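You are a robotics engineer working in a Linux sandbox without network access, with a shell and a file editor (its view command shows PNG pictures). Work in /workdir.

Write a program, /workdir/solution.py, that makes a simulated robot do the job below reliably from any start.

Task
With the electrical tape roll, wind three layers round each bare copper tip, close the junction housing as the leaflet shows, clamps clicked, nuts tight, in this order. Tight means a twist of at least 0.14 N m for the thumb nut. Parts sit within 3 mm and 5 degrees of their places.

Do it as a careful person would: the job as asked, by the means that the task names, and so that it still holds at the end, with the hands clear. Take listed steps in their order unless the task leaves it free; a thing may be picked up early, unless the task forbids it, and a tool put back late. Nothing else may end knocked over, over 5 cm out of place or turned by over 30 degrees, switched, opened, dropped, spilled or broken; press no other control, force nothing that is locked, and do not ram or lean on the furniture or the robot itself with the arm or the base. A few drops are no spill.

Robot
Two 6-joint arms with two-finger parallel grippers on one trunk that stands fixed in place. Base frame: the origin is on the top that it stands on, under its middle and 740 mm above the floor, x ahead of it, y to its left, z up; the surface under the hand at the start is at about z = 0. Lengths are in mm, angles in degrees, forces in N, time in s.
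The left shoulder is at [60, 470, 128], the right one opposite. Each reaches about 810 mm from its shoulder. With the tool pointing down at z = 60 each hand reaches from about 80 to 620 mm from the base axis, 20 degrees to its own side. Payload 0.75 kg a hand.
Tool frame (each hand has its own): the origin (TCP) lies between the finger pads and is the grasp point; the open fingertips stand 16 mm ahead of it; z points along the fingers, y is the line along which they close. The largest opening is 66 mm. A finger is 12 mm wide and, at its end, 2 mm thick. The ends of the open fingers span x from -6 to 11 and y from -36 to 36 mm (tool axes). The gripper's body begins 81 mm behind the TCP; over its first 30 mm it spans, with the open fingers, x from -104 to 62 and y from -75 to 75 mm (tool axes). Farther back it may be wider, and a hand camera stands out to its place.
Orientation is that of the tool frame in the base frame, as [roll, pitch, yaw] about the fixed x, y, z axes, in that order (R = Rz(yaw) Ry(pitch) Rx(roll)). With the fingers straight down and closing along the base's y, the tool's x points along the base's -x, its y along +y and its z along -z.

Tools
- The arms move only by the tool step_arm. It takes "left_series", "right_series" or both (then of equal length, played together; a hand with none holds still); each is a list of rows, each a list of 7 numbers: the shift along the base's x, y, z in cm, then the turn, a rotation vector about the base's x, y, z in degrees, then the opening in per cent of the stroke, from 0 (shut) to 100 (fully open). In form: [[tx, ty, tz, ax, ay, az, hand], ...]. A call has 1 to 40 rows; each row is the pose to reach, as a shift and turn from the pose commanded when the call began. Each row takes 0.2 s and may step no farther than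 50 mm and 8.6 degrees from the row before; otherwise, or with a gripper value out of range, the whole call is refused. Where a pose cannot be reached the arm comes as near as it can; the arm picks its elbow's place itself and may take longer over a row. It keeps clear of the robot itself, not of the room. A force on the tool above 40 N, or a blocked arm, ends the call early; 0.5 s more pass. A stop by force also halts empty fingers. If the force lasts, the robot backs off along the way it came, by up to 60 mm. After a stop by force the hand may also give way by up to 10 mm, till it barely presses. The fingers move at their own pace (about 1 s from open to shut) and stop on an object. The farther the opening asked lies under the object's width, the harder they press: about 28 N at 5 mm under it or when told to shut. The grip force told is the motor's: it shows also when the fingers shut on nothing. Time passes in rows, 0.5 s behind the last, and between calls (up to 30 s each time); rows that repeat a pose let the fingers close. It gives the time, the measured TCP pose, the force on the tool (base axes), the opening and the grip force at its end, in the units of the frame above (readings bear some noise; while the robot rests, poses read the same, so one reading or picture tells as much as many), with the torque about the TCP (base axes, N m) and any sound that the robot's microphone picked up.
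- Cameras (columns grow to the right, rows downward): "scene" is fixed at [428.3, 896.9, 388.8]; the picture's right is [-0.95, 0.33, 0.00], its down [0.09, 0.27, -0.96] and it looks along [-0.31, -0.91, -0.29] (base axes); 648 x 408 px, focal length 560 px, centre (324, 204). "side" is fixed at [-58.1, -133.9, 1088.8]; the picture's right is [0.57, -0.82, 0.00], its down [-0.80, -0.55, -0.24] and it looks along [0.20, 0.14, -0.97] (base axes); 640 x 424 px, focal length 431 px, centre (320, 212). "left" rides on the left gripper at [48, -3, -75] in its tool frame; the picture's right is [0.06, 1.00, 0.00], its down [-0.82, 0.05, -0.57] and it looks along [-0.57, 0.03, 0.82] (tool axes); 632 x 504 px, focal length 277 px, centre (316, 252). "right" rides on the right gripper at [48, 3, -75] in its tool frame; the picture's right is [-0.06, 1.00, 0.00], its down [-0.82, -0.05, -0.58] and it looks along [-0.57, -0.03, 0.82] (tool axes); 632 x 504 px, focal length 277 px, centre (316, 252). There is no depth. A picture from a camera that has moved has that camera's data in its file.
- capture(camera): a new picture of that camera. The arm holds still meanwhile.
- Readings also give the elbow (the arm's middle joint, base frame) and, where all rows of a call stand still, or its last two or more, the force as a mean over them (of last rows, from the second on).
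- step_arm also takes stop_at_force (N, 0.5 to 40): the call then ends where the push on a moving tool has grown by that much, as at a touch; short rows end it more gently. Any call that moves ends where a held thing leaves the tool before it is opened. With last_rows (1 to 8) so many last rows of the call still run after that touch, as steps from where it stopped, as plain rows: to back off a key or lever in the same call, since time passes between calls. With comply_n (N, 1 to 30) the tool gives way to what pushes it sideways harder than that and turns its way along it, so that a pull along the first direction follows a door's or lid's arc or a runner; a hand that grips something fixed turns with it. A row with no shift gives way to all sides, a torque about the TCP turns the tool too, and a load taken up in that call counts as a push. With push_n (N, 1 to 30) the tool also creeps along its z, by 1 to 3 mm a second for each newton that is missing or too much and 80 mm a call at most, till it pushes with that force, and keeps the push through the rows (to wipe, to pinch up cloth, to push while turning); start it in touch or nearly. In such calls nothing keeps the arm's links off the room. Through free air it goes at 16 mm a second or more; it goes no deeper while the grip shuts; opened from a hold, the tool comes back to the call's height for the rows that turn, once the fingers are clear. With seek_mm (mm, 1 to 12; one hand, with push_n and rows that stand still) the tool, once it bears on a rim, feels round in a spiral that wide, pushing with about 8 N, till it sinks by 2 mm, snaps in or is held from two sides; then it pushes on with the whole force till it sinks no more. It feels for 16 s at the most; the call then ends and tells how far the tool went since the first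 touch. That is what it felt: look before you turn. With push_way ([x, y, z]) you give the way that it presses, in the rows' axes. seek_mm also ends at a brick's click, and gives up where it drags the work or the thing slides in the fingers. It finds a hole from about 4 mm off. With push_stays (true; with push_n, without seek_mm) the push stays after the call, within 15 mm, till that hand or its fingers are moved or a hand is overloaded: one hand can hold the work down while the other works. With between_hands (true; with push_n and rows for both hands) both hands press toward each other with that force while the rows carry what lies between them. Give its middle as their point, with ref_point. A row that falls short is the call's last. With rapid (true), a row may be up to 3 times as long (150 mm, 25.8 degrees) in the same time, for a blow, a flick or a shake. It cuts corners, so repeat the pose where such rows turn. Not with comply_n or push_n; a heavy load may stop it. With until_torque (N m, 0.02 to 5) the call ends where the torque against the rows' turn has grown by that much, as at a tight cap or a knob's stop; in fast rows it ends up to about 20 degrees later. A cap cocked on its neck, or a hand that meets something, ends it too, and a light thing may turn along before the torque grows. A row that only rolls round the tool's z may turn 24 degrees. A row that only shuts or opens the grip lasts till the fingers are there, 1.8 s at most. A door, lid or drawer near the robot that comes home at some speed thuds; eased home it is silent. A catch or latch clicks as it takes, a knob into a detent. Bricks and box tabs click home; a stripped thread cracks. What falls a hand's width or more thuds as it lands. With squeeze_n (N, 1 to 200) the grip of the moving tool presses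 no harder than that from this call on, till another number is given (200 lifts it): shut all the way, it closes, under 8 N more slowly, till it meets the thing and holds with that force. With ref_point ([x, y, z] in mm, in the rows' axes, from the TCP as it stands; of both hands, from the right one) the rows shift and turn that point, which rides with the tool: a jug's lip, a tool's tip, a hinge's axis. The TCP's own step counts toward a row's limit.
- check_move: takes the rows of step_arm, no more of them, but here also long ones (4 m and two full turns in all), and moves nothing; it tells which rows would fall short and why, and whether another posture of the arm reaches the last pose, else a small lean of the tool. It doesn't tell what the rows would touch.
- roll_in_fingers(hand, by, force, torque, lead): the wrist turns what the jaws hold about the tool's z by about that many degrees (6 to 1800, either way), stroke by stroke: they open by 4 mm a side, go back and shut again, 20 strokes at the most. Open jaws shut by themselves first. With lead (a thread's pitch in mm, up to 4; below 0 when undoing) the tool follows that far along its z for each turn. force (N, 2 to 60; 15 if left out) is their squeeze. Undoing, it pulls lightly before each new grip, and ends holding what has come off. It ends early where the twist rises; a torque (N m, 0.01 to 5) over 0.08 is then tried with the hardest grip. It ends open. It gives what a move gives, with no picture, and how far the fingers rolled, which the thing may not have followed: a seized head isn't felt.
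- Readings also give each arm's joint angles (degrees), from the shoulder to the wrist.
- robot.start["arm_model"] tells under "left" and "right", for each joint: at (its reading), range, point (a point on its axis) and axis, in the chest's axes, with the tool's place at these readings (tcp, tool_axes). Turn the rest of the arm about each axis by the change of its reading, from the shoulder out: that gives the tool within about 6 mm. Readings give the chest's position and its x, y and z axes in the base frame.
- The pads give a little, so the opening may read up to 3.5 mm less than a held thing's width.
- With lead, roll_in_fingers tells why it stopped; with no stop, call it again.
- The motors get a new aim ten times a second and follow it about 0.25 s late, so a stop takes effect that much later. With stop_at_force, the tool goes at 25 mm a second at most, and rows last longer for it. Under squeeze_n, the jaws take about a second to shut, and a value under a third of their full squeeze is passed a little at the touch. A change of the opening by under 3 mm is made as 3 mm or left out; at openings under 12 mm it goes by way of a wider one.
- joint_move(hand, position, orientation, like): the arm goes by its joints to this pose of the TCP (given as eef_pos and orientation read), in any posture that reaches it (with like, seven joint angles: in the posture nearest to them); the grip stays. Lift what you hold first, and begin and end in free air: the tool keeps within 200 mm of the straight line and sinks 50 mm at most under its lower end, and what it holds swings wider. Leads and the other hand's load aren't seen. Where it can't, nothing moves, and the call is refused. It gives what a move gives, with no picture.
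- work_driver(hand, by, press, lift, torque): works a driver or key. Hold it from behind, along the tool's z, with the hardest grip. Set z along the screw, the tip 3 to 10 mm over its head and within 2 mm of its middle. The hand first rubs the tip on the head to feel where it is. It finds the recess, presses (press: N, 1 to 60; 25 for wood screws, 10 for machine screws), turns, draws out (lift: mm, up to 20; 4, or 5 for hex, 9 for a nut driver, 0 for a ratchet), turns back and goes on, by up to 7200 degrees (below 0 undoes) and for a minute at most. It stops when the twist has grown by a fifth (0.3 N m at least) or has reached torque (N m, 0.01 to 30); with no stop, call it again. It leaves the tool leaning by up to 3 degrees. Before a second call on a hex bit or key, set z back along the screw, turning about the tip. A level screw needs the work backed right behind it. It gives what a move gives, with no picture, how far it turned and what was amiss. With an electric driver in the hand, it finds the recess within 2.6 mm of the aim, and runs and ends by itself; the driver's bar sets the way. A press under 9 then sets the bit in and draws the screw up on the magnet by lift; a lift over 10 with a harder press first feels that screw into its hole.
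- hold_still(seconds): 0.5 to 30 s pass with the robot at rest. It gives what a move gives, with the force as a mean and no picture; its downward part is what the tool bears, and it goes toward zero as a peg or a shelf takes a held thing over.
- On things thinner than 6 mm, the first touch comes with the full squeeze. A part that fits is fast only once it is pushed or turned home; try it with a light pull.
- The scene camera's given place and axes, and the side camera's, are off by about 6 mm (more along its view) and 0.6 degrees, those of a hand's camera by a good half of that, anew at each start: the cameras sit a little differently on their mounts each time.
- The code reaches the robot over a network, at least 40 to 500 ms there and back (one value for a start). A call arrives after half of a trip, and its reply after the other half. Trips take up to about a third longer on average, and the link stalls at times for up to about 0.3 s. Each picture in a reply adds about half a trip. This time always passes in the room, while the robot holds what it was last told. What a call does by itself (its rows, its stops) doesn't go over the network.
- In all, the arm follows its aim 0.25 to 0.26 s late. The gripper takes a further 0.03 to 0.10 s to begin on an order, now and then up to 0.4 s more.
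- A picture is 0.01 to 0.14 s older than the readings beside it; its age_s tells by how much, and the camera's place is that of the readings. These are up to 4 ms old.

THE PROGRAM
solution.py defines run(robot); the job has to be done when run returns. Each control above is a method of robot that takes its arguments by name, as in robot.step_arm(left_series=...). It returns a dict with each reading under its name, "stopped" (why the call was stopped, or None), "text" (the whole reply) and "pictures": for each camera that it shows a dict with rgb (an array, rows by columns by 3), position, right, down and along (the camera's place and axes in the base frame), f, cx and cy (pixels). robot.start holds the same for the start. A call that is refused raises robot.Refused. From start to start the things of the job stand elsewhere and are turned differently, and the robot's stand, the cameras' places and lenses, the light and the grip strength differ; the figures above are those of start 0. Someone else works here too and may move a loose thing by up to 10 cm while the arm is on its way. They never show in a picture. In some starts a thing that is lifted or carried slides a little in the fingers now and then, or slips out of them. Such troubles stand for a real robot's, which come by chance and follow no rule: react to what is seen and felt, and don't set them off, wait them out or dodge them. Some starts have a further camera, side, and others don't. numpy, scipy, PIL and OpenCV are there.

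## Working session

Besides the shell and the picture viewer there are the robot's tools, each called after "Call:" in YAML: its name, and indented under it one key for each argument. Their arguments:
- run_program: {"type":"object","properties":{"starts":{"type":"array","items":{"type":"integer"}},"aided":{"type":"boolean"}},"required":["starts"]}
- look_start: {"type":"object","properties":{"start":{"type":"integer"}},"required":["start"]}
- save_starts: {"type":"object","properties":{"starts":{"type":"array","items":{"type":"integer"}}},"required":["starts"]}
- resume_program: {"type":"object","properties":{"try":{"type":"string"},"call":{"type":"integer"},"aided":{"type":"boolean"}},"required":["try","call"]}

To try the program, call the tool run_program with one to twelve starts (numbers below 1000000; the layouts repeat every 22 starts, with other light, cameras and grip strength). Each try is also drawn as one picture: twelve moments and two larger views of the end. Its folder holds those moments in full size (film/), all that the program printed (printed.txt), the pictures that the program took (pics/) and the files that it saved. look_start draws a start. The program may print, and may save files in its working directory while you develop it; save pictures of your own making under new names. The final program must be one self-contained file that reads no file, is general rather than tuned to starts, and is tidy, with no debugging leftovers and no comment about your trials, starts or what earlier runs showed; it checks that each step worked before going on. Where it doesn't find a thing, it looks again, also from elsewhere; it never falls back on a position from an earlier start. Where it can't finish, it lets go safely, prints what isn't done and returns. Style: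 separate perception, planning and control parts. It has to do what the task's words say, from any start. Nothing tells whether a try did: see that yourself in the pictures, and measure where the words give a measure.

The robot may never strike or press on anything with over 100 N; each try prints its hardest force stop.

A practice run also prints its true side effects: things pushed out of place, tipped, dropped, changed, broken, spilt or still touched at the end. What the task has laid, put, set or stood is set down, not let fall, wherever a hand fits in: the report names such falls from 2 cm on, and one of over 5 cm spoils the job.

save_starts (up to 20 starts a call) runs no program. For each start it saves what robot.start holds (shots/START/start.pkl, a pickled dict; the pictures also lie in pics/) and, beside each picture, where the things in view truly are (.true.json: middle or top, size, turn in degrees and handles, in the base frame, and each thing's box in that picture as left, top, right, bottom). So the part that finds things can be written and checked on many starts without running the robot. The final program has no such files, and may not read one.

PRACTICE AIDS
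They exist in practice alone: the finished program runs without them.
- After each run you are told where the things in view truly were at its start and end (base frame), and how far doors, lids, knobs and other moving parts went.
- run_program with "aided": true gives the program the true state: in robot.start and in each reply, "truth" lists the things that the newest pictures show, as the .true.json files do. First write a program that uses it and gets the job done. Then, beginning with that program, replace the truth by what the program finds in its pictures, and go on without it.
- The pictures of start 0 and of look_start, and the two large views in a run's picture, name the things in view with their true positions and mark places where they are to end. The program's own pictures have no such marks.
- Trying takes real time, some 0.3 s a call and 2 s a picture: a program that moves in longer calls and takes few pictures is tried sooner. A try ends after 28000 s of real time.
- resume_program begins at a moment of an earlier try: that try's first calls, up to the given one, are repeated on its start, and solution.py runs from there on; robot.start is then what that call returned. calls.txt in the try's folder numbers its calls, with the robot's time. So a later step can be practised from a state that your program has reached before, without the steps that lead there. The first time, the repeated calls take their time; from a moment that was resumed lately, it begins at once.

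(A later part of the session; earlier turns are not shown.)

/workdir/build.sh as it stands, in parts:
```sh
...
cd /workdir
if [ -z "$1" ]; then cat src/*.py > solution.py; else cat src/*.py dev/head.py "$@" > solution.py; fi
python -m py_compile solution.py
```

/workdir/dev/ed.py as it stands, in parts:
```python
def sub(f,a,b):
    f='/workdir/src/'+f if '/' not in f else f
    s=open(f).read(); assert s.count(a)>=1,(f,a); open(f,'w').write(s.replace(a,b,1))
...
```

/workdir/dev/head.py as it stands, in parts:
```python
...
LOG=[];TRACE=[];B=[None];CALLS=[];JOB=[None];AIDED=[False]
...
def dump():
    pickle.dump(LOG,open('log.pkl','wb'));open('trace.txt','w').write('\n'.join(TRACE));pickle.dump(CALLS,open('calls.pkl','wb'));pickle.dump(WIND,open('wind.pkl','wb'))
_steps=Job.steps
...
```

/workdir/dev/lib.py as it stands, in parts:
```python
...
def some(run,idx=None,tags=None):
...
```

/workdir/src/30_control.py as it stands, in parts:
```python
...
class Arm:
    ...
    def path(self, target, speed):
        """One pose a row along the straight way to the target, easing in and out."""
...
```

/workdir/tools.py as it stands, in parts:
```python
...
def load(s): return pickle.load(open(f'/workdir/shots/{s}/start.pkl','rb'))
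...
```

```bash
cd /workdir && cat src/20_planning.py; cat dev/lib.py dev/cp.py dev/rep.sh dev/fake.py dev/ed.py; ls runs | tail -5; ls runs/019*/* | head -40
```

```text
# ======================================================================================
# Planning
# ======================================================================================

def box_points(low, high, spacing):
    """Points all over the surface of a box."""
    axes = [np.linspace(a, b, int(np.ceil(abs(b - a) / spacing)) + 1) for a, b in zip(low, high)]
    points = np.array(list(itertools.product(*axes)))
    return points[((points == low) | (points == high)).any(1)]


FINGER_POINTS = np.vstack([np.linspace(a, b, 10) for a, b in (
    ((-1, 0, 16.2), (-27, 6, -47)), ((9, 0, 16.2), (19, 6, -47)),
    ((-1, 2.3, 16.2), (-27, 30, -47)), ((9, 2.3, 16.2), (21, 30, -47)))]
    + [box_points((-27, 5, -70), (32, 35, -45), 15)])
BODY_POINTS = np.vstack([box_points(*each, 18) for each in (
    ((-20, -75, -100), (25, 75, -70)), ((25, -20, -100), (60, 20, -76)),
    ((-104, -22, -125), (-20, 22, -81)), ((-116, -22, -135), (-70, 22, -108)),
    ((-35, -40, -220), (35, 40, -100)))])
# The robot's camera pole and its arms' feet, as cylinders: two ends and a radius.
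FEET = [(60, 470, 0), (60, -470, 0)]
ROBOT_PARTS = [((0, 0, 0), (0, 0, 60), 55), ((0, 0, 0), (0, 0, 100), 37),
               ((0, 0, 98), (-165, 0, 570), 26)] + [
    (foot, foot + Z * height, radius) for foot in FEET for height, radius in ((70, 100), (180, 68))]
KEEP_OUT = (85, 120)    # height and radius round a foot into which the robot lets no hand go


def hand_points(gap):
    finger = FINGER_POINTS + Y * gap / 2
    return np.vstack([finger, finger * (1, -1, 1), BODY_POINTS])


def distance_beyond(beyond):
    return (np.linalg.norm(np.maximum(beyond, 0), axis=1) + np.minimum(beyond.max(1), 0)).min()


def box_distance(points, pose, half):
    return distance_beyond(np.abs(pose.inv()(points)) - half)


def cylinder_distance(points, a, b, radius):
    axis, offsets = np.subtract(b, a), points - np.add(a, b) / 2
    along = offsets @ unit(axis)
    across = np.linalg.norm(offsets - np.outer(along, unit(axis)), axis=1)
    return distance_beyond(np.c_[across - radius, np.abs(along) - np.linalg.norm(axis) / 2])


class Part:
    def __init__(self, kind, pose):
        self.kind, self.pose = kind, pose

    def sits_at(self, pose):
        twist = self.pose.twist_to(pose)
        return np.abs(twist[:3]).max() < 3.5 and np.abs(twist[3:]).max() < 5

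    def distance(self, points):
        half = self.kind.half
        if self.kind in (ROLL, NUT):
            return cylinder_distance(points, self.pose(-Z * half), self.pose(Z * half), half[0])
        return box_distance(points, self.pose, half)


class Scene:
    """What is known to stand on the table."""

    def __init__(self, housing):
        self.housing = housing
        self.loose, self.fitted = [], []
        self.table = TableMap()
        self.upright = {1, -1}

    @property
    def covered(self):
        return any(part.kind is COVER for part in self.fitted)

    def end(self, side):
        """The housing's frame, turned so that this end (1 or -1) is the one at +y."""
        return self.housing @ lying(0, 0, 90 - 90 * side)

    def solids(self):
        """The housing and what is fitted to it, as boxes that stand on the table: for each
        the pose of its foot, and its half width, half length and height."""
        solids = [(self.housing, BOARD), (self.housing, BOX)]
        for side in (1, -1):
            solids.append((self.end(side) @ Pose(Y * STUD_Y), np.array([3, 3, STUD_TOP])))
            if side in self.upright:
                solids.append((self.end(side) @ Pose(JOINT_PIVOT * (1, 1, 0)),
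                               np.array([4, 4, JOINT_PIVOT[2] + JOINT_LENGTH])))
        return solids + [(lying(*part.pose.p[:2], part.pose.yaw), corner + Z * part.pose.p[2])
                         for part in self.fitted for corner in part.kind.blocks()]

    def level_at(self, point):
        local = np.abs(self.housing.inv()(point)[:2])
        if self.covered and (local < BOX[:2]).all():
            return BOX[2] + COVER.PLATE
        return BOARD[2] if (local < BOARD[:2]).all() else 0.0

    def clearance(self, points, ignore=None, floor=0.0):
        """How far the points are from everything that stands higher than the floor."""
        distances = [cylinder_distance(points, *each) for each in ROBOT_PARTS]
        distances += [part.distance(points) for part in self.loose if part is not ignore]
        distances += [box_distance(points, pose, size) for pose, size in self.solids()
                      if size[2] > floor + 3]
        return min(*distances, self.table.distance(points))


# ---- Grasps

def grasp_at(point, pad, turn):
    """The tool in a part's frame, with the tool's point `pad` on the part's `point`."""
    return Pose(np.asarray(point, float) - turn @ pad, turn)


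Grasp = namedtuple("Grasp", "tool width cost")
GRASPS = {
    ROLL: [Grasp(grasp_at(Z * 1.2, (4, 0, 10.7), pointing_down(0, pitch)), 49, abs(pitch) / 15)
           for pitch in (0, -15, -30, 30)],
    NUT: [Grasp(grasp_at(Z * 1.0, (0.5, 0, 10.2), pointing_down()), 22, 0)]
    + [Grasp(grasp_at((0, 0, 0), (4, 0, 12.5), pointing_down(0, pitch)), 22, 1)
       for pitch in (12, -20, 40, -50, 90)],
    COVER: [Grasp(grasp_at(Z * 3.0, (4, 0, 10.7), pointing_down(90, pitch)), 30, -pitch / 15)
            for pitch in (0, -15)],
    CLAMP: [Grasp(grasp_at((0, 0, 0), (5.5, 0, 12.5), pointing_down(90, pitch)), 40, pitch % 90 > 0)
            for pitch in (0, 20, -20, 40, -50, 90, -90, 70, -70, 110, -110, 130, 180)]
    + [Grasp(grasp_at((x, 0, 0), (5.5, 0, 12.5), rot(X * turn) @ pointing_down(0, lean * x)),
             16 if turn % 180 == 0 else 20, 2.5)
       for turn in (0, 90, 180, -90) for x in (-11, 11) for lean in (0, 2.5)],
}
SHUT_TIPS = np.array([4, 0, FINGERTIP])
PLAY = 14.0         # how much wider than a part the fingers open
HOVER = 42.0        # height above a grasp from which the hand looks and comes down
ROOM = 20.0         # a clearance that is as good as any
DETOUR = 3.0        # the gain in rating that is worth setting a part down on the way
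Plan = namedtuple("Plan", "rating arm grasp start goal direct")


class Errand:
    """Where a part has to go: to one of the goals, held in one of the grasps. With `shifts`
    it is not let go there, but moved about by these."""

    def __init__(self, kind, goals, grasps=None, shifts=None):
        self.kind, self.goals, self.shifts = kind, goals, shifts
        self.grasps = grasps or GRASPS[kind]


def leeway(arm, tool, points):
    """How far these points of the hand, as the robot reads them, stay out of its keep-out."""
    foot = arm.chain.shoulder * (1, 1, 0)
    if np.linalg.norm(tool.p - foot) > 330:
        return np.inf
    read = arm.chain.pose(arm.errors.joints_for(tool, rounds=1))
    return cylinder_distance(read(points), foot, foot + Z * KEEP_OUT[0], KEEP_OUT[1])


def backing_off(arm, tool, gap):
    """The level shift, along the pads, that gives the hand leeway at the arm's foot."""
    along = unit(np.cross(tool.R[:, 1], Z))
    along *= np.sign(along @ (tool.p - arm.chain.shoulder))
    return max((along * shift for shift in range(0, 17, 2)),
               key=lambda shift: min(leeway(arm, tool.shifted(shift), hand_points(gap)), 7))


def rate_hand(scene, arm, tool, gap, floor, ignore=None):
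    """Rates the room that the hand has at a pose and straight above it; below 0 it has none."""
    if tool.R[2, 2] > -0.6 or abs(tool.R[2, 1]) > 0.3:
        return -np.inf
    above = tool.shifted(Z * HOVER)
    if any((np.abs(pose.twist_to(tool)) < (20, 20, 50, 12, 12, 25)).all() for pose in arm.barred):
        return -np.inf
    room = min(ROOM, arm.margin(tool), arm.margin(above))
    if room < 0:
        return room - 100
    points = hand_points(gap)
    room = min(room, 2 * (tool(BODY_POINTS)[:, 2].min() - floor) - 8, leeway(arm, tool, points) + 8,
               scene.clearance(np.vstack([tool(points), above(points)]), ignore, floor))
    awkward = np.abs(arm.chain.joints(tool)[[3, 5]]).sum() / 300 + 30 * abs(tool.R[2, 1])
    return min(room, 4.5 + room * 0.35) - awkward


def best_pose(scene, arm, part, grasp, poses, shifts=None):
    """Of these poses of the part, the one at which the hand has most room, and its rating."""
    gap = grasp.width if shifts else min(grasp.width + PLAY, arm.STROKE)
    best = (-np.inf, None)
    for pose in poses:
        rating = np.inf
        for at in map(pose.shifted, shifts or [0]):
            floor = min(at.p[2] - np.abs(at.R[2]) @ part.kind.half, STUD_TOP)
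            rating = min(rating, rate_hand(scene, arm, at @ grasp.tool, gap, floor, part) - grasp.cost)
            if rating <= best[0]:
                break
        else:
            best = (rating, pose)
    return best


def alike(kind, pose):
    return [pose @ symmetry for symmetry in kind.symmetries]


def stopovers(scene, part):
    """Poses on free spots of the table near the housing at which a part may be set down."""
    kind, spots = part.kind, []
    body = box_points(-kind.half, kind.half, 15)
    grid = np.array(list(itertools.product(range(100, 400, 20), range(-340, 360, 20))))
    for spot in grid[np.argsort(np.linalg.norm(grid - scene.housing.p[:2] * (1.3, 0.5), axis=1))]:
        if (len(spots) < 8 and all(np.linalg.norm(spot - other) > 70 for other in spots)
                and scene.clearance(Pose((*spot, 8))(body), part) > 32):
            spots.append(spot)
    yaws = (0,) if kind in (ROLL, NUT) else range(0, 180, 30)
    return [kind.resting(*spot, yaw + scene.housing.yaw, rest) for spot in spots for yaw in yaws
            for rest in kind.rests[:3 if kind is CLAMP else 1]]


def plan_carry(scene, arms, part, errand):
    """The next carry that brings a part to its goal: straight there, or to a free spot from
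    which it is taken in another way."""
    kind = part.kind
    ways = list(itertools.product(arms, GRASPS[kind]))

    def ratings(poses, shifts=None):
        found = [best_pose(scene, arm, part, grasp, poses, shifts) for arm, grasp in ways]
        return np.array([each[0] for each in found]), [each[1] for each in found]

    first, starts = ratings(alike(kind, part.pose))
    last, goals = ratings(errand.goals, errand.shifts)
    last[[not any(grasp is each for each in errand.grasps) for _, grasp in ways]] = -np.inf
    onward = last
    if np.minimum(first, last).max() < min(first.max(), last.max()) - DETOUR:
        table = [ratings(alike(kind, stop)) for stop in stopovers(scene, part)]
        room = np.array([each[0] for each in table]).reshape(-1, len(ways))
        for _ in range(2 if table else 0):
            worth = np.minimum(room, onward).max(1)
            through = np.minimum(room, worth[:, None])
            onward = np.maximum(last, through.max(0) - DETOUR)
    rating = np.minimum(first - (onward > last) * DETOUR, onward)
    way = int((rating + 0.01 * np.maximum(onward, -ROOM)).argmax())
    direct = onward[way] == last[way]
    goal = goals[way] if direct else table[through[:, way].argmax()][1][way]
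    return Plan(rating[way] + DETOUR * (not direct), *ways[way], starts[way], goal, direct)


def plan_press(scene, arms, point):
    """The arm, and its tool's pose, with which shut fingers best press down on a point."""
    ways = [(arm, grasp_at(point, SHUT_TIPS, pointing_down(yaw)))
            for arm in arms for yaw in range(0, 360, 30)]
    return max(ways, key=lambda way: rate_hand(scene, *way, 0, point[2])
               - np.abs(way[0].chain.joints(way[1]) - way[0].q).max() / 100)


# ---- Tape and joints

ORBIT = 47.0        # the radius on which the roll's middle circles a tip


def copper(scene, side):
    return scene.end(side)(JOINT_PIVOT + Z * (JOINT_LENGTH - COPPER_LENGTH / 2))


def taping_errand(scene, sides):
    """The roll has to circle these tips, held level, with the hand's camera looking ahead."""
    housing = scene.housing
    shifts = [copper(scene, side) - housing.p + ORBIT * heading(angle)
              for side in sides for angle in range(0, 360, 45)]
    shifts += [copper(scene, side) - housing.p + Z * 70 for side in sides]
    return Errand(ROLL, [housing @ lying(0, 0, yaw) for yaw in range(-45, 46, 15)],
                  GRASPS[ROLL][:2], shifts)


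def touching_side(arm, tool, tip):
    """The bearing from which the roll's rim is pressed on a tip: one at which the camera sees
    the tip, and near the way in which the arm gives without rising or sinking."""
    sideways = bearing(tip - arm.chain.shoulder) + 90
    return tool.yaw + np.clip(wrap(sideways - tool.yaw, 180), -35, 35)


def lifted(arm, tool, height):
    """The tool so much higher, leaning away from the shoulder as far as the reach requires."""
    axis = unit(np.cross(Z, arm.chain.shoulder - tool.p))
    poses = [tool.moved(np.r_[Z * height, lean * axis]) for lean in range(0, 41, 5)]
    return max(poses, key=lambda pose: min(arm.margin(pose), 6))


def pusher(end, side, angle):
    """The pose in which shut fingers lie against a joint that is bent by this angle."""
    point = JOINT_PIVOT + rot(X * angle) @ (0, 5.5, 46)
    return end @ grasp_at(point, SHUT_TIPS, rot(-X * 25) @ pointing_down(90 - 90 * side))


# ---- Routes

def straight_path(chain, start, goal, shares):
    """Poses at these shares of the straight way. The tool turns the way its joints allow."""
    q0, q1, twist = chain.joints(start), chain.joints(goal), start.twist_to(goal)
    if np.linalg.norm(twist[3:]) < 20 and np.abs(q1 - q0)[3:].max() < 150:
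        return [start.moved(share * twist) for share in shares]
    return [Pose(start.p + share * twist[:3], chain.pose(q0 + share * (q1 - q0)).R)
            for share in shares]


def plan_route(scene, arm, start, goal, points, ignore):
    """Waypoints from start to goal along which the points, in the tool's frame, stay clear."""
    def room_at(pose):
        return min(scene.clearance(pose(points), ignore), 5 * arm.margin(pose))

    def room_between(a, b):
        if min(arm.margin(a), arm.margin(b)) < 0:
            return -np.inf
        count = 2 + int(np.abs(a.twist_to(b) * (1, 1, 1, 3, 3, 3)).max() / 15)
        poses = straight_path(arm.chain, a, b, np.linspace(0, 1, count))
        jumps = np.abs(np.diff([arm.chain.joints(pose) for pose in poses], axis=0)).max()
        return min(map(room_at, poses)) if jumps < 45 else -np.inf

    def good_enough(options, room_of):
        """The first option with the wanted room, or else the best one; and its room."""
        best = (-np.inf, None)
        for option in options:
            best = max((room_of(option), option), best, key=lambda each: each[0])
            if best[0] >= wanted:
                break
        return best

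    def gate(end, height):
        """A pose at this height that leads to the end: straight above it, where that can be."""
        above = Pose((*end.p[:2], max(height, end.p[2])), end.R)
        shifts = [0] + [aside * heading(angle) for aside in (60, 120) for angle in range(0, 360, 45)]
        return good_enough(map(above.shifted, shifts), partial(room_between, end))[1]

    def routes():
        yield [goal]
        for height in (max(start.p[2], goal.p[2]), 110, 150, 190, 80):
            rise, fall = gate(start, height), gate(goal, height)
            yield [rise, fall, goal]
            for y in (goal.p[1] / 2 + 110 * arm.side, 260 * arm.side):
                via = np.array([240, y, max(height, 110)])
                yield [rise, Pose(via, goal.R), fall, goal]
                yield [rise, Pose(via, start.R), Pose(via, goal.R), fall, goal]

    wanted = min(ROOM, room_at(start) - 2, room_at(goal) - 2)
    room, best = good_enough(routes(), lambda route: min(map(room_between, [start] + route, route)))
    if room < min(wanted, 3):
        arm.barred.append(goal)
        raise Trouble(f"no clear way for the {arm.name} hand to {goal.p.round()}")
    return best
import sys,glob,types; sys.path.insert(0,'/workdir')
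from tools import *
import numpy as np
np.set_printoptions(suppress=True,linewidth=170,precision=2)
for f in sorted(glob.glob('/workdir/src/[0-8]*.py')): exec(compile(open(f).read(),f,'exec'))
def rpose(rd,h): return Pose(rd[h+'_eef_pos'],Rotation.from_euler('xyz',rd[h+'_orientation'],degrees=True).as_matrix())
def campose(p):
    u,_,v=np.linalg.svd(np.column_stack([p['right'],p['down'],p['along']]));return Pose(p['position'],u@v)
def draw(view,pose,edges,z=1,col=(0,255,255),im=None,box=None):
    im=cv2.resize(view.rgb,None,fx=z,fy=z,interpolation=cv2.INTER_CUBIC) if im is None else im
    at=pose(edges.points if hasattr(edges,'points') else edges)
    for u in view.pixels(at)[at[:,2]>5]:
        if np.abs(u).max()<3000: cv2.circle(im,(int(((u[0]+.5)*z-.5)*16),int(((u[1]+.5)*z-.5)*16)),12,col,-1,cv2.LINE_AA,4)
    return im
def views(run):
    o=[]
    D=pickle.load(open(glob.glob(f'/workdir/runs/{run}*/log.pkl')[0],'rb'))
    T={h:np.median([table_colour(d) for d in D if d['hand']==h][:30] or [np.ones(3)],axis=0) for h in('left','right')}
    for d in D:
        v=View(d,d.get('table',T[d['hand']]),Pose(*d['tool']),Pose(*d['mount']),d['gap'],d['q']);v.hide_fingers();v.tag=d['tag'];v.hand=d['hand'];v.q=d['q'];v.d=d;o.append(v)
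    return o
def some(run,idx=None,tags=None):
    D=pickle.load(open(glob.glob(f'/workdir/runs/{run}*/log.pkl')[0],'rb'))
    def dec(d):
        if isinstance(d['rgb'],bytes): d['rgb']=cv2.imdecode(np.frombuffer(d['rgb'],np.uint8),1)
        return d
    if 'table' not in D[0]: T={h:np.median([table_colour(d) for d in D if d['hand']==h][:30] or [np.ones(3)],axis=0) for h in('left','right')}
    for i,d in enumerate(D):
        if (idx is None or i in idx) and (tags is None or d['tag'] in tags):
            d=dec(dict(d));v=View(d,d['table'] if 'table' in d else T[d['hand']],Pose(*d['tool']),Pose(*d['mount']),d['gap'],d['q']);v.hide_fingers();v.d=d;v.i=i;v.tag=d['tag'];v.hand=d['hand'];yield v
exec(open('/workdir/dev/lib.py').read())
import time
def restore(run,k):
    class U(pickle.Unpickler):
        def persistent_load(self,k): return None if k=='robot' else globals()[k]
        def find_class(self,m,n): return Exception if n=='Refused' or 'Refused' in n else super().find_class(m,n)
    return U(open(f'/workdir/runs/{run}/cp_{k}.pkl','rb')).load()['bench']
#!/bin/bash
for d in /workdir/runs/$1*; do echo "== $(basename $d)"; grep "TROUBLE\|>>\|TIGHTEN\|bare_copper True" $d/trace.txt | grep -v "torque grew\|heard: snap$" | sed 's/ (the readings are.*//; s/\[(\[.*//' | cut -c1-170; echo "looks again: $(grep -c STOCK $d/trace.txt) picks: $(grep -c 'look_at_held<pick' $d/trace.txt) presses: $(grep -c "slip_on.*push_n" $d/trace.txt)"; done
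"dry run of solution.py against a kinematic stand-in; catches plain errors only"
import sys,os,inspect;sys.path.insert(0,'/workdir')
from tools import load,truth
import numpy as np
S=int(sys.argv[1]);FAIL=set(sys.argv[2:]);os.makedirs('/tmp/fk',exist_ok=True);os.chdir('/tmp/fk')
exec(compile(open(os.environ.get('SOL','/workdir/solution.py')).read(),'solution.py','exec'))
src=open('/workdir/dev/plans.py').read();exec(src[src.index('def layout'):src.index('def show')])
class R:
    class Refused(Exception): pass
    def __init__(s):
        s.start=load(S);s.start.pop('truth',None);s.r={k:v for k,v in s.start.items() if k!='pictures'};s.aim={};s.n=0;s.turned=0
    def put(s,h):
        ch=Chain(1 if h=='left' else -1);q=ch.joints(s.aim[h]);p=ch.pose(q+Arm.SAG*ch.gravity(q))
        if stack('start_thread') and not stack('lower_onto') and not stack('travel') and 'thread' not in FAIL: p.p[2]=min(p.p[2],78)
        s.r[h+'_eef_pos']=p.p;s.r[h+'_orientation']=Rotation.from_matrix(p.R).as_euler('xyz',degrees=True)
    def out(s,text='',stopped=None): s.n+=1;return dict(s.r,text=text,stopped=stopped,pictures={})
    def joint_move(s,hand,position,orientation,like):
        s.aim[hand]=Pose(position,Rotation.from_euler('xyz',orientation,degrees=True).as_matrix());s.put(hand);return s.out()
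    def capture(s,camera): return dict(pictures=s.start['pictures'])
    def step_arm(s,**o):
        h='left' if 'left_series' in o else 'right';rows=np.array(o[h+'_series']);assert 1<=len(rows)<=40
        d=np.diff(np.vstack([np.zeros(7),rows]),axis=0)
        assert np.linalg.norm(d[:,:3],axis=1).max()<=5,d
        Rr=Rotation.from_rotvec(np.vstack([np.zeros(3),rows[:,3:6]]),degrees=True);assert np.degrees((Rr[1:]*Rr[:-1].inv()).magnitude()).max()<=(24 if stack('roll') else 8.6),d[:3]
        s.aim[h]=s.aim[h].moved(rows[-1,:6]*(10,10,10,1,1,1));s.put(h);s.r['clock']+=.2*len(rows)+.6
        g=rows[-1,6]*.661;k=h+'_finger_gap'
        if g<1:
            f=stack('pick')
            g=f.f_locals['grasp'].width-1.5 if f else 20 if stack('regrip') else s.r[k] if s.r[k]<50 and not stack('bend') and not stack('press_on') else 0
        for w in list(FAIL):
            if w!='thread' and stack(w) and 10<g<50 and not stack('grip') and rows[-1,6]<1: FAIL.discard(w);g=0
        s.r[k]=g;s.r[h+'_moment']=[0,0,.5*bool(stack('tighten'))]
        return s.out('heard: snap' if o.get('push_n')==30 else '', 'torque' if 'until_torque' in o else None)
def stack(n):
    f=sys._getframe()
    while f:
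        if f.f_code.co_name==n: return f
        f=f.f_back
def gb(s):
    for a in s.arms: a.anchor();s.route(a,s.park_pose(a))
    s.scene=layout(S,int(os.environ.get('FLIP',1)));s.has_bearings=True
Workbench.get_bearings=gb
Workbench.take_stock=lambda s,v:None
Arm.sight_housing=lambda *a:True
def fit_part(view,kind,guess,spread,on_table=True):
    return guess.shifted(-Z*bool(stack('regrip'))),Fit(np.zeros(6),None,.9,100)
outline_contrast=lambda*a:1
bare_copper=lambda*a:False
joint_angle=lambda*a:90
r=R();run(r);print('calls',r.n,'clock',r.r['clock'])
def sub(f,a,b):
    f='/workdir/src/'+f if '/' not in f else f
    s=open(f).read(); assert s.count(a)>=1,(f,a); open(f,'w').write(s.replace(a,b,1))
def between(f,a,b,new):
    "replace from the start of a up to (not including) b"
    f='/workdir/src/'+f if '/' not in f else f
    s=open(f).read(); i=s.index(a); j=s.index(b,i+len(a)) if b else len(s); open(f,'w').write(s[:i]+new+s[j:])
019_start47
019_start50
019_start51
019_start52
019_start58
runs/019_start46/calls.pkl
runs/019_start46/calls.txt
runs/019_start46/cp_1.pkl
runs/019_start46/cp_10.pkl
runs/019_start46/cp_4.pkl
runs/019_start46/cp_5.pkl
runs/019_start46/cp_6.pkl
runs/019_start46/cp_7.pkl
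runs/019_start46/cp_8.pkl
runs/019_start46/cp_9.pkl
runs/019_start46/film.png
runs/019_start46/printed.txt
runs/019_start46/solution.py
runs/019_start46/trace.txt
runs/019_start46/wind.pkl
runs/019_start47/calls.pkl
runs/019_start47/calls.txt
runs/019_start47/cp_1.pkl
runs/019_start47/cp_10.pkl
runs/019_start47/cp_4.pkl
runs/019_start47/cp_5.pkl
runs/019_start47/cp_6.pkl
runs/019_start47/cp_7.pkl
runs/019_start47/cp_8.pkl
runs/019_start47/cp_9.pkl
runs/019_start47/film.png
runs/019_start47/printed.txt
runs/019_start47/solution.py
runs/019_start47/trace.txt
runs/019_start47/wind.pkl
runs/019_start50/calls.pkl
runs/019_start50/calls.txt
runs/019_start50/cp_1.pkl
runs/019_start50/cp_10.pkl
runs/019_start50/cp_4.pkl
runs/019_start50/cp_5.pkl
runs/019_start50/cp_6.pkl
runs/019_start50/cp_7.pkl
runs/019_start50/cp_8.pkl
runs/019_start50/cp_9.pkl
```

```bash
cd /workdir && python - <<'E'
import sys; sys.path.insert(0,'dev')
from ed import *
sub('dev/head.py',"    pickle.dump(LOG,open('log.pkl','wb'));open(","    for k in range(0,len(LOG),50): pickle.dump(LOG[k:k+50],open('log_%02d.pkl'%(k//50),'wb'))\n    open(")
sub('dev/lib.py',"""def some(run,idx=None,tags=None):
    D=pickle.load(open(glob.glob(f'/workdir/runs/{run}*/log.pkl')[0],'rb'))""","""def some(run,idx=None,tags=None):
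    D=[d for f in sorted(glob.glob(glob.glob(f'/workdir/runs/{run}*')[0]+'/log*.pkl')) for d in pickle.load(open(f,'rb'))]""")
E
ls runs/*/log*.pkl -la; df -h /workdir | tail -1; cat /tmp/b.py; grep -n "STEP" runs/019_start58/trace.txt runs/019_start50/trace.txt
```

```text
-rw-r--r-- 1 agent agent 16285790 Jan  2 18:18 runs/003_start0/log.pkl
-rw-r--r-- 1 agent agent 20075596 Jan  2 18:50 runs/006_start0/log.pkl
-rw-r--r-- 1 agent agent 26767594 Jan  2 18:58 runs/007_start22/log.pkl
-rw-r--r-- 1 agent agent 26767600 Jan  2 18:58 runs/007_start23/log.pkl
-rw-r--r-- 1 agent agent 26767600 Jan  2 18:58 runs/007_start24/log.pkl
-rw-r--r-- 1 agent agent        5 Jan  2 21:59 runs/010_start0/log.pkl
-rw-r--r-- 1 agent agent        5 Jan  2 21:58 runs/010_start25/log.pkl
-rw-r--r-- 1 agent agent 26859358 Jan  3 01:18 runs/014_start27/log.pkl
-rw-r--r-- 1 agent agent 26616663 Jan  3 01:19 runs/014_start36/log.pkl
-rw-r--r-- 1 agent agent 24043989 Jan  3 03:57 runs/016_start27/log.pkl
-rw-r--r-- 1 agent agent 31929791 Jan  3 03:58 runs/016_start31/log.pkl
-rw-r--r-- 1 agent agent 24754008 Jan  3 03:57 runs/016_start36/log.pkl
-rw-r--r-- 1 agent agent 33179228 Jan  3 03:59 runs/016_start37/log.pkl
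-rw-r--r-- 1 agent agent 30990055 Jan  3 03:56 runs/016_start41/log.pkl
/dev/vda        252G  2.7G   79G   4% /
exec(open('/workdir/dev/lib.py').read())
np.set_printoptions(precision=1)
num=lambda s:np.array([float(x) for x in s.split()])
for d in sorted(glob.glob('/workdir/runs/01[479]*/trace.txt'))+sorted(glob.glob('/workdir/runs/02*/trace.txt')):
    C=pickle.load(open(d.replace('trace.txt','calls.pkl'),'rb'));M={c[1]:c for c in C}
    L=open(d).read().split('\n');ch=Chain(-1)
    for i,l in enumerate(L):
        if 'roll<start_thread 26' in l:
            P=[num(re.search(r'\[(.*?)\]',L[j]).group(1)) for j in(i-1,i,i+1) ];Q=[M[float(L[j].split()[1])][2] for j in(i-1,i,i+1)]
            fits=[x for x in L[i-20:i] if 'fit thumb nut off' in x][-2:]
            print(d[14:25],l.split()[2],'z%.1f'%P[0][2],'drift',P[1]-P[0],'read',ch.pose(Q[1]).p-ch.pose(Q[0]).p,'lift %.1f'%(P[2][2]-P[1][2]),'q5 %.0f'%Q[0][5],*[str(num(re.search(r'\[(.*?)\]',f).group(1))[:3])+f.split(']')[1] for f in fits])
runs/019_start58/trace.txt:1:STEP finding the housing and the parts 0.0 05:59:55 102 MB
runs/019_start58/trace.txt:30:STEP finding the housing and the parts 42.9 06:00:27 273 MB
runs/019_start58/trace.txt:98:STEP taping the left tip 123.1 06:01:32 291 MB
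runs/019_start58/trace.txt:372:STEP taping the right tip 322.7 06:05:21 291 MB
runs/019_start58/trace.txt:628:STEP putting the roll back 493.2 06:08:40 291 MB
runs/019_start58/trace.txt:642:STEP bending the left joint 510.9 06:08:59 291 MB
runs/019_start58/trace.txt:661:STEP bending the right joint 547.2 06:09:25 291 MB
runs/019_start58/trace.txt:678:STEP the left clamp 578.1 06:09:48 291 MB
runs/019_start58/trace.txt:779:STEP the right clamp 749.9 06:13:26 291 MB
runs/019_start58/trace.txt:904:STEP the cover 930.0 06:16:57 291 MB
runs/019_start58/trace.txt:952:STEP the left nut 982.8 06:17:50 291 MB
runs/019_start50/trace.txt:1:STEP finding the housing and the parts 0.0 05:59:55 102 MB
runs/019_start50/trace.txt:70:STEP taping the left tip 78.9 06:01:00 284 MB
runs/019_start50/trace.txt:341:STEP taping the right tip 268.4 06:04:37 284 MB
runs/019_start50/trace.txt:589:STEP putting the roll back 420.6 06:07:35 284 MB
runs/019_start50/trace.txt:601:STEP bending the left joint 438.1 06:07:54 284 MB
runs/019_start50/trace.txt:618:STEP bending the right joint 468.2 06:08:16 284 MB
runs/019_start50/trace.txt:636:STEP the left clamp 499.1 06:08:38 284 MB
runs/019_start50/trace.txt:907:STEP the right clamp 967.9 06:18:51 329 MB
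runs/019_start50/trace.txt:1001:STEP the cover 1110.3 06:21:49 329 MB
runs/019_start50/trace.txt:1067:STEP the left nut 1176.9 06:22:57 329 MB
runs/019_start50/trace.txt:1182:STEP the right nut 1353.4 06:26:35 329 MB
runs/019_start50/trace.txt:1296:STEP the right nut 1500.9 06:29:40 359 MB
```

```bash
cd /workdir && awk '/STEP the left nut/{p=1} p' runs/019_start58/trace.txt | cut -c1-190 | head -150
```

```text
STEP the left nut 982.8 06:17:50 291 MB
plan thumb nut [ 201.8 -354.3    7.4] -> 10.8 right direct [181.5  61.9  66.5] 22 [ 0.  0. -1.] [ 0.  0. -1.] 1.0s
plan thumb nut [ 276.2 -299.     7.6] -> 11.5 right direct [181.5  61.9  66.5] 22 [ 0.  0. -1.] [ 0.  0. -1.] 1.1s
  . 986.8 r grip<pick 4 [ 199.9 -400.5  251. ] F [ 0.2 -1.4 -1. ] g 36.1 
  . 990.8 l travel<pick 16 [199.3 399.4 251.7] F [-1.2 -0.3 -2.5] g 45.1 
  . 994.2 r travel<pick 13 [ 276.4 -297.9   60.3] F [-2.6 -2.7  1.3] g 36.1 
#112 r track<pick [ 276.4 -297.9   60.3] t 994.2
   fit thumb nut  [-1.9 -3.2  1.6 -0.1 -0.1 -0. ] 0.95 76
  . 996.2 r pick<fetch 4 [ 276.2 -302.2   43.9] F [0.1 0.6 2.7] g 36.1 
  . 997.4 r pick<fetch 2 [ 274.6 -303.    43.7] F [ 0.6  0.5 -1.1] g 36.1 
  . 998.5 r pick<fetch 2 [ 274.3 -302.7   45.4] F [ 0.5  0.1 -2.2] g 36.1 
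  . 999.7 r pick<fetch 2 [ 275.5 -301.7   43.3] F [-0.8 -1.7  1. ] g 36.1 
#113 r track<pick [ 275.5 -301.7   43.3] t 999.7
   fit thumb nut  [ 0.2  0.  -0.7  0.  -0.   0. ] 0.91 73
  . 1001.8 r pick<fetch 4 [ 274.7 -301.9   26.2] F [ 0.6 -0.3  1.7] g 36.1 
  . 1003.3 r settle<pick 4 [ 274.5 -301.7   19.6] F [ 1.3 -1.   0.9] g 36.1 
  . 1005.1 r grip<pick 5 [ 273.7 -301.8   19.3] F [-1.8 -1.2 -0.3] g 19.6 {'squeeze_n': 200}
  . 1006.9 r pick<fetch 5 [ 273.2 -301.7   45.5] F [-0.2  0.4 -3.1] g 19.6 
#114 r look_at_held<pick [ 273.2 -301.7   45.5] t 1006.9
   fit thumb nut off [ 1.5  0.9 -0.4  1.  -1.6 -0. ] 0.83 67
   fit thumb nut off [ 2.1  1.3 -1.3  1.6 -2.2 -0. ] 0.88 73
  . 1009.2 r travel<start_thread 5 [ 272.9 -302.3  114.9] F [ 0.9  0.4 -4.2] g 19.6 
  . 1018.1 r travel<start_thread 40 [181.8  63.6 113.8] F [ -2.1 -10.4  -1.7] g 19.6 
  . 1019.0 r travel<start_thread 1 [181.8  63.6 113.8] F [-2.2 -9.4 -2.1] g 19.6 
  . 1020.2 r travel<start_thread 2 [183.3  62.7 112. ] F [0.9 0.9 2.4] g 19.6 
#115 r look_at_held<start_thread [183.3  62.7 112. ] t 1020.2
   fit thumb nut off [-1.4 -1.3 -0.8 -0.3  0.9  0.1] 0.66 54
   fit thumb nut off [-2.1 -1.8 -2.  -0.6  1.8  0. ] 0.69 57
   housing [ 0.63  0.38 -0.6  -0.35  0.05 -0.26] 0.90 157
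  . 1022.7 r align<lower_onto 6 [182.6  62.3  84.5] F [0.4 1.7 2. ] g 19.6 
  . 1023.9 r align<lower_onto 2 [183.   62.3  84.8] F [-1.4 -5.  -2. ] g 19.6 
#116 r look_at_held<align [183.   62.3  84.8] t 1023.9
   fit thumb nut off [-1.4 -1.2 -0.7 -0.3  0.4  0. ] 0.56 46
   fit thumb nut off [-1.9 -1.6 -1.6 -0.7  1.  -0. ] 0.61 51
   housing [-0.09 -0.1   0.31  0.06  0.12  0.04] 0.91 94
  . 1025.7 r lower_onto<start_thread 3 [183.2  64.8  83.3] F [-2.2 -7.1 -0.1] g 19.6 
  . 1026.9 r lower_onto<start_thread 2 [182.7  62.4  80.1] F [1.1 6.1 1.4] g 19.6 
  . 1028.0 r lower_onto<start_thread 2 [183.3  63.8  83.6] F [-1.6 -7.2 -2.4] g 19.6 
  . 1029.4 r lower_onto<start_thread 3 [183.6  64.5  83.1] F [-0.4 -2.   1.4] g 19.6 
  . 1030.5 r lower_onto<start_thread 2 [182.9  62.3  79.6] F [1.3 6.  1.4] g 19.6 
  . 1031.7 r lower_onto<start_thread 2 [183.6  63.2  82.2] F [-0.7 -2.5 -0.3] g 19.6 
  . 1032.9 r lower_onto<start_thread 2 [183.1  63.2  80.1] F [-1.  -6.1 -0.7] g 19.6 
  . 1034.4 r lower_onto<start_thread 4 [182.1  63.9  76.8] F [-0.9 -0.5  3.6] g 19.6 
  . 1040.4 r roll<start_thread 26 [187.6  62.2  74.5] F [ 0.6 -6.2  3.7] g 19.6 
  . 1041.9 r start_thread<nut 4 [186.9  63.   82.6] F [-1.5 -2.3 -3.1] g 19.6 
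  . 1043.5 r start_thread<nut 4 [188.1  62.   88.6] F [-0.6  2.3 -3.1] g 19.6 
  . 1047.2 r roll<start_thread 15 [188.8  63.9  93.3] F [ 2.   8.6 -0.4] g 19.6 
  . 1048.6 r align<lower_onto 3 [181.7  65.   84. ] F [ 3.3 12.  -1.4] g 19.6 
  . 1050.0 r align<lower_onto 2 [184.1  63.1  83.6] F [ 1.9 10.1 -1.2] g 19.6 
  . 1051.2 r align<lower_onto 2 [182.2  63.5  85.5] F [-0.3  3.1 -1.6] g 19.6 
#117 r look_at_held<align [182.2  63.5  85.5] t 1051.2
   fit thumb nut off [-2.6 -2.5  0.3  2.1 -1.1  0. ] 0.46 39
   fit thumb nut off [-2.7 -2.5  0.2  4.5 -1.7  0.1] 0.45 39
   housing [-0.09 -0.29 -0.09  0.04  0.05 -0.03] 0.91 94
  . 1053.0 r lower_onto<start_thread 3 [182.2  64.2  80.9] F [1.6 5.8 1.4] g 19.6 
  . 1054.2 r lower_onto<start_thread 2 [182.8  62.6  81. ] F [-0.6 -2.  -2.1] g 19.6 
  . 1055.3 r lower_onto<start_thread 2 [183.3  62.9  81. ] F [0.2 2.3 0.2] g 19.6 
  . 1056.9 r lower_onto<start_thread 4 [183.   64.4  76.3] F [0.  0.3 1.6] g 19.6 
  . 1062.9 r roll<start_thread 26 [188.2  60.1  74.1] F [ 0.8 -1.7  4. ] g 19.6 
  . 1064.4 r start_thread<nut 4 [188.1  59.1  80.4] F [ 1.1  0.8 -4. ] g 19.6 
  . 1066.2 r start_thread<nut 5 [188.5  58.5  92.4] F [ 0.1  1.4 -3.9] g 19.6 
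  . 1069.9 r roll<start_thread 15 [188.4  61.4  96.5] F [ 3.1 10.6  0.2] g 19.6 
  . 1071.5 r align<lower_onto 4 [183.1  64.   86.7] F [-0.3 -2.1  1. ] g 19.6 
#118 r look_at_held<align [183.1  64.   86.7] t 1071.5
   fit thumb nut off [-2.6 -2.3  0.3  1.4 -0.9  0. ] 0.45 38
   fit thumb nut off [-3.2 -2.8 -0.5  6.6 -4.1  0.2] 0.84 73
   housing [-0.06  0.08  0.11 -0.17 -0.08 -0.03] 0.89 126
  . 1075.4 r align<lower_onto 13 [185.5  66.4  86.1] F [ -3.3 -11.8  -1.2] g 19.6 
#119 r look_at_held<align [185.5  66.4  86.1] t 1075.4
   fit thumb nut off [-0.2 -0.2 -0.2  0.7 -2.6 -0. ] 0.85 76
   fit thumb nut off [-0.3 -0.3 -0.4  0.4 -3.2 -0.1] 0.85 76
   housing [ 0.27 -0.18 -0.34  0.05  0.15 -0.12] 0.92 144
  . 1077.6 r align<lower_onto 5 [186.3  67.3  85.4] F [ -3.3 -11.1  -2.5] g 19.6 
#120 r look_at_held<align [186.3  67.3  85.4] t 1077.6
   fit thumb nut off [-0.3 -0.2 -0.2  0.5 -2.9 -0. ] 0.83 72
   fit thumb nut off [-0.3 -0.4 -0.4  0.2 -3.6 -0. ] 0.88 79
   housing [ 0.23  0.42 -0.45 -0.01  0.35 -0.  ] 0.94 146
  . 1079.8 r lower_onto<start_thread 5 [186.1  66.2  77.4] F [ 0.6  5.4 -1.5] g 19.6 
  . 1081.2 r lower_onto<start_thread 3 [186.1  65.9  80. ] F [-0.3 -1.9 -3.6] g 19.6 
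  . 1082.3 r lower_onto<start_thread 2 [186.1  65.5  77.8] F [-0.8 -3.8 -2. ] g 19.6 
  . 1083.5 r lower_onto<start_thread 2 [186.6  66.9  82.2] F [-0.8 -3.  -1.2] g 19.6 
  . 1084.7 r lower_onto<start_thread 2 [186.6  66.2  74.3] F [2.5 7.8 1.9] g 19.6 
  . 1086.4 r lower_onto<start_thread 4 [187.6  67.1  78.2] F [ 3.6 13.4  0.2] g 19.6 
  . 1087.6 r lower_onto<start_thread 2 [187.   66.2  81.8] F [-2.1 -7.3 -1.6] g 19.6 
  . 1088.7 r lower_onto<start_thread 2 [186.7  66.8  80.6] F [1.1 3.9 1. ] g 19.6 
  . 1090.5 r lower_onto<start_thread 5 [186.8  66.5  74.2] F [ -3.4 -11.1  -0.5] g 19.6 
  . 1096.4 r roll<start_thread 26 [189.7  66.3  73.6] F [-0.4 -2.8  0.4] g 19.6 
  . 1098.0 r start_thread<nut 4 [189.8  65.9  81.5] F [ -2.8 -11.2  -1.6] g 19.6 
TROUBLE the left nut Trouble('the right arm does not reach [190.  66.  94.]') 1098.0
```

```bash
cd /workdir && cat shots/0/pics/*right*.true.json | head -c 3500; echo; cat tools.py; cat runs/019_start58/printed.txt; python /tmp/b.py
```

```text
{"time_s": 0.0, "things": [{"name": "electrical tape roll", "centre": [120.0, -220.0, 9.0], "size": [49.0, 49.0, 17.0], "yaw": 107.0, "tilt": 0, "foot_top_z": [0.0, 17.0]}, {"name": "junction housing", "centre": [180.0, 0.0, 29.0], "size": [325.0, 120.0, 58.0], "yaw": -90.0, "tilt": 0, "foot_top_z": [0.0, 59.0], "box": [129, 0, 538, 74]}, {"name": "junction cover", "centre": [213.0, 310.0, 10.0], "size": [150.0, 80.0, 20.0], "yaw": -105.0, "tilt": 0, "foot_top_z": [0.0, 20.0], "box": [594, 0, 632, 52]}, {"name": "lead clamp", "centre": [79.0, 167.0, 8.0], "size": [16.0, 40.0, 20.0], "yaw": 93.0, "tilt": 90, "foot_top_z": [0.0, 16.0]}, {"name": "thumb nut", "centre": [306.0, 19.0, 8.0], "size": [22.0, 22.0, 16.0], "yaw": -46.0, "tilt": 0, "foot_top_z": [0.0, 16.0], "box": [342, 129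, 366, 154]}, {"name": "lead clamp", "centre": [93.0, 289.0, 8.0], "size": [16.0, 40.0, 20.0], "yaw": 99.0, "tilt": 90, "foot_top_z": [0.0, 16.0]}, {"name": "thumb nut", "centre": [56.0, -273.0, 8.0], "size": [22.0, 22.0, 16.0], "yaw": -149.0, "tilt": 0, "foot_top_z": [0.0, 16.0]}, {"name": "blue twisted joint", "centre": [194.0, -45.0, 62.0], "moves": "turns", "axis": [-1.0, 0.0, 0.0], "pivot": [194.0, -45.0, 24.0], "now": 0.0, "shut_open": [0.0, 90.0]}, {"name": "red twisted joint", "centre": [166.0, 45.0, 62.0], "moves": "turns", "axis": [1.0, 0.0, 0.0], "pivot": [166.0, 45.0, 24.0], "now": 0.0, "shut_open": [0.0, 90.0]}, {"name": "leaflet", "centre": [497.0, 123.0, 133.0], "size": [420.0, 193.0, 265.0], "yaw": -90.0, "tilt": 0, "foot_top_z": [0.0, 265.0], "box": [249, 210, 632, 504]}, {"name": "jointed plug lead", "centre": [310.0, 281.0, 5.0], "corners": [[180.0, 157.0, 15.0], [180.0, 157.0, 15.0], [363.0, 466.0, 8.0], [363.0, 466.0, 8.0]], "top_z": 15.0, "box": [530, 0, 632, 181]}, {"name": "taping card", "centre": [526.0, -235.0, 133.0], "size": [240.0, 193.0, 265.0], "yaw": -88.0, "tilt": 0, "foot_top_z": [0.0, 265.0], "box": [38, 240, 261, 504]}, {"name": "dead lead plug", "centre": [361.0, 490.0, 8.0], "size": [35.0, 16.0, 52.0], "yaw": -175.0, "tilt": 90, "foot_top_z": [0.0, 16.0]}]}
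import pickle, json, numpy as np, cv2
from PIL import Image
def load(s): return pickle.load(open(f'/workdir/shots/{s}/start.pkl','rb'))
def truth(s,c='scene'): return json.load(open(f'/workdir/shots/{s}/pics/000_{c}.true.json'))['things']
def montage(ims,cols,out,scale=1.0):
    ims=[cv2.resize(i,None,fx=scale,fy=scale,interpolation=cv2.INTER_AREA if scale<1 else cv2.INTER_CUBIC) for i in ims]
    h=max(i.shape[0] for i in ims); w=max(i.shape[1] for i in ims)
    rows=(len(ims)+cols-1)//cols
    M=np.zeros((rows*h,cols*w,3),np.uint8)
    for k,i in enumerate(ims):
        M[(k//cols)*h:(k//cols)*h+i.shape[0],(k%cols)*w:(k%cols)*w+i.shape[1]]=i
    Image.fromarray(M).save(out)
def crop(im,x0,y0,x1,y1,z=4,gamma=1.0,grid=0):
    c=im[max(y0,0):y1,max(x0,0):x1]
    if gamma!=1: c=(255*(c/255.)**gamma).astype(np.uint8)
    c=cv2.resize(c,None,fx=z,fy=z,interpolation=cv2.INTER_CUBIC)
    if grid:
        for x in range((x0//grid+1)*grid,x1,grid):
            cv2.line(c,(int((x-x0+.5)*z),0),(int((x-x0+.5)*z),8),(255,255,0),1); cv2.putText(c,str(x),(int((x-x0)*z)-10,20),0,0.4,(255,255,0),1)
        for y in range((y0//grid+1)*grid,y1,grid):
            cv2.line(c,(0,int((y-y0+.5)*z)),(8,int((y-y0+.5)*z)),(255,255,0),1); cv2.putText(c,str(y),(10,int((y-y0)*z)+5),0,0.4,(255,255,0),1)
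    return c
def pics(f):
    L=pickle.load(open(f,'rb'))
    return [dict(list(r['pictures'].values())[0],cam=list(r['pictures'])[0]) for r in L]
Trouble with finding the housing and the parts: the left camera does not show its fingers
Trouble with the left nut: the right arm does not reach [190.  66.  94.]
Trouble with the left nut: the right arm does not reach [190.  66. 123.]
Trouble with the left nut: the right arm does not reach [190.  66. 123.]
Trouble with the left nut: the right arm does not reach [190.  66. 123.]
Not done: the left nut, the right nut
Trouble with drawing the hands back: the right arm does not reach [190.  66. 123.]
Trouble with drawing the hands back: the right arm does not reach [190.  66. 123.]
Trouble with drawing the hands back: the right arm does not reach [190.  66. 123.]
Trouble with drawing the hands back: the right arm does not reach [190.  66. 123.]
014_start30 r z74.8 drift [ 0.8 -0.3 -0.7] read [ 0.6 -0.3 -0.7] lift 0.3 q5 -148 [-0.9 -1.  -0.5] 0.46 32 [-1.9 -1.9 -2.4] 0.53 37
014_start30 r z76.1 drift [-0.5 -0.2 -2.9] read [-1.   0.1 -3. ] lift 0.1 q5 -148 [-1.  -1.1 -0.1] 0.26 18 [ 2.8  2.5 13.2] 0.30 19
014_start33 r z80.6 drift [ 1.1  0.4 -1.5] read [ 1.1  0.1 -1.8] lift 0.1 q5 -155 [-0.   0.  -0.9] 0.35 24 [-1.7 -1.8 -5.1] 0.54 38
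014_start33 r z76.4 drift [ 0.9 -1.6 -2.2] read [ 0.5 -1.8 -2.2] lift 0.7 q5 -153 [-0.2 -0.2 -0.1] 0.26 18 [ 3.4  2.9 14.1] 0.29 18
014_start39 r z76.7 drift [-1.9  0.3 -1. ] read [-2.4  0.4 -1. ] lift 3.7 q5 -149 [-1.6 -1.5 -0.3] 0.49 34 [-2.4 -2.3 -2. ] 0.54 39
014_start39 l z75.9 drift [-0.4 -1.  -1.4] read [-0.3 -0.3 -1.1] lift 1.2 q5 -151 [ 0.3  1.2 -0.3] 0.42 31 [0.2 0.9 0.2] 0.65 47
017_start45 r z76.5 drift [-0.8  0.1 -0.2] read [-1.1  0.3 -0.4] lift 1.4 q5 -153 [-0.4 -0.5 -0.7] 0.60 52 [-0.6 -0.7 -1.3] 0.62 54
017_start45 r z76.1 drift [-0.6  0.3 -1. ] read [-1.   0.5 -1. ] lift 1.7 q5 -151 [-0.4 -0.5 -0.9] 0.64 52 [-0.7 -0.8 -1.8] 0.67 55
017_start48 r z76.7 drift [-0.6  0.4 -1.2] read [-1.1  0.3 -1.3] lift 0.5 q5 -152 [-0.5 -0.5 -0.4] 0.70 58 [-0.8 -0.8 -1.1] 0.69 58
017_start48 r z77.4 drift [-0.9  1.2 -1.3] read [-1.4  1.4 -1.2] lift 1.9 q5 -151 [-0.   0.1  0. ] 0.65 56 [-0.1  0.1  0. ] 0.68 59
017_start49 r z77.2 drift [ 0.6  0.4 -1.1] read [ 0.   0.4 -1. ] lift 1.1 q5 -152 [-0.8 -0.6 -0.4] 0.69 59 [-1.1 -0.9 -1.1] 0.67 58
017_start49 r z76.5 drift [-0.2 -0.1 -1.2] read [-0.7  0.3 -1.1] lift 0.9 q5 -153 [-0.9 -0.6 -0.6] 0.63 55 [ 2.7  2.4 11.6] 0.35 27
017_start51 r z81.7 drift [-0.9 -2.2 -2.6] read [-1.2 -1.9 -2.5] lift 0.5 q5 -152 [0.  0.  0.1] 0.77 63 [0.1 0.1 0.2] 0.79 64
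017_start54 r z76.7 drift [ 1.2  0.  -1.1] read [ 0.8 -0.  -1.2] lift 0.5 q5 -153 [-0.7 -0.6 -0.5] 0.65 56 [-1.  -0.8 -1.3] 0.68 59
017_start54 r z78.0 drift [-1.2  0.  -1.2] read [-1.6  0.4 -1.2] lift 0.4 q5 -152 [-1.  -0.8 -0.9] 0.65 54 [-1.5 -1.1 -1.9] 0.65 55
019_start46 r z76.7 drift [-0.5  0.4 -1.8] read [-0.8  0.4 -1.8] lift 1.9 q5 -151 [-1.  -0.7 -0.4] 0.60 49 [-1.2 -0.9 -0.9] 0.63 51
019_start46 r z75.6 drift [-1.2 -0.3 -1.7] read [-1.4  0.4 -1.8] lift 1.8 q5 -151 [-0.9 -0.5 -0.4] 0.73 60 [-1.2 -0.7 -1. ] 0.74 61
019_start47 r z78.1 drift [ 0.  -0.1 -1.1] read [-0.5 -0.1 -0.9] lift 0.7 q5 -149 [-0.6 -0.5 -0.2] 0.57 50 [-0.6 -0.5 -0.3] 0.60 52
019_start47 r z78.9 drift [ 0.1 -0.3 -1. ] read [-0.4  0.1 -1. ] lift 0.8 q5 -149 [0.3 0.5 0.1] 0.67 59 [0.3 0.6 0.2] 0.68 59
019_start50 r z76.9 drift [ 0.9  0.8 -1.8] read [ 0.6  0.8 -1.7] lift 0.1 q5 -146 [-0.9 -0.9 -0.3] 0.60 52 [-1.2 -1.  -0.6] 0.62 54
019_start50 r z79.1 drift [ 3.5 -2.4 -1. ] read [ 2.9 -2.2 -1. ] lift 8.8 q5 -147 [ 0.  -0.  -0.1] 0.74 62 [ 0.  -0.  -0.1] 0.73 61
019_start50 r z78.0 drift [ 4.2 -1.3 -0.4] read [ 3.6 -1.  -0.5] lift 6.7 q5 -147 [-0.1 -0.2  0.4] 0.65 55 [ 0.  -0.1  0.6] 0.62 53
019_start50 r z77.4 drift [ 0.9 -0.7 -0.2] read [ 0.3 -0.4 -0.3] lift 10.1 q5 -147 [-0.2 -0.4  0.6] 0.65 55 [-0.  -0.3  1. ] 0.74 63
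019_start50 r z78.0 drift [-0.8  0.4 -1.2] read [-1.5  0.7 -1.2] lift 2.3 q5 -148 [-0.9 -0.6 -1.1] 0.64 51 [ 3.   2.3 11.1] 0.41 31
019_start52 r z77.3 drift [-0.7  0.4 -1.2] read [-1.2  0.1 -1.3] lift 2.4 q5 -149 [-1.1 -0.8 -0.4] 0.68 55 [-1.4 -1.  -0.9] 0.70 57
019_start52 r z81.0 drift [ 1.5 -0.2 -1.6] read [ 1.1  0.  -1.5] lift 1.8 q5 -150 [-1.  -0.6 -0.9] 0.68 57 [-1.3 -0.8 -1.6] 0.65 55
019_start58 r z76.8 drift [ 5.5 -1.7 -2.3] read [ 5.1 -1.4 -2.5] lift 8.1 q5 -148 [-1.4 -1.2 -0.7] 0.56 46 [-1.9 -1.6 -1.6] 0.61 51
019_start58 r z76.3 drift [ 5.2 -4.3 -2.2] read [ 4.7 -4.  -2.3] lift 6.3 q5 -148 [-2.6 -2.5  0.3] 0.46 39 [-2.7 -2.5  0.2] 0.45 39
019_start58 r z74.2 drift [ 2.9 -0.2 -0.6] read [ 2.6 -0.  -0.7] lift 7.9 q5 -150 [-0.3 -0.2 -0.2] 0.83 72 [-0.3 -0.4 -0.4] 0.88 79
```

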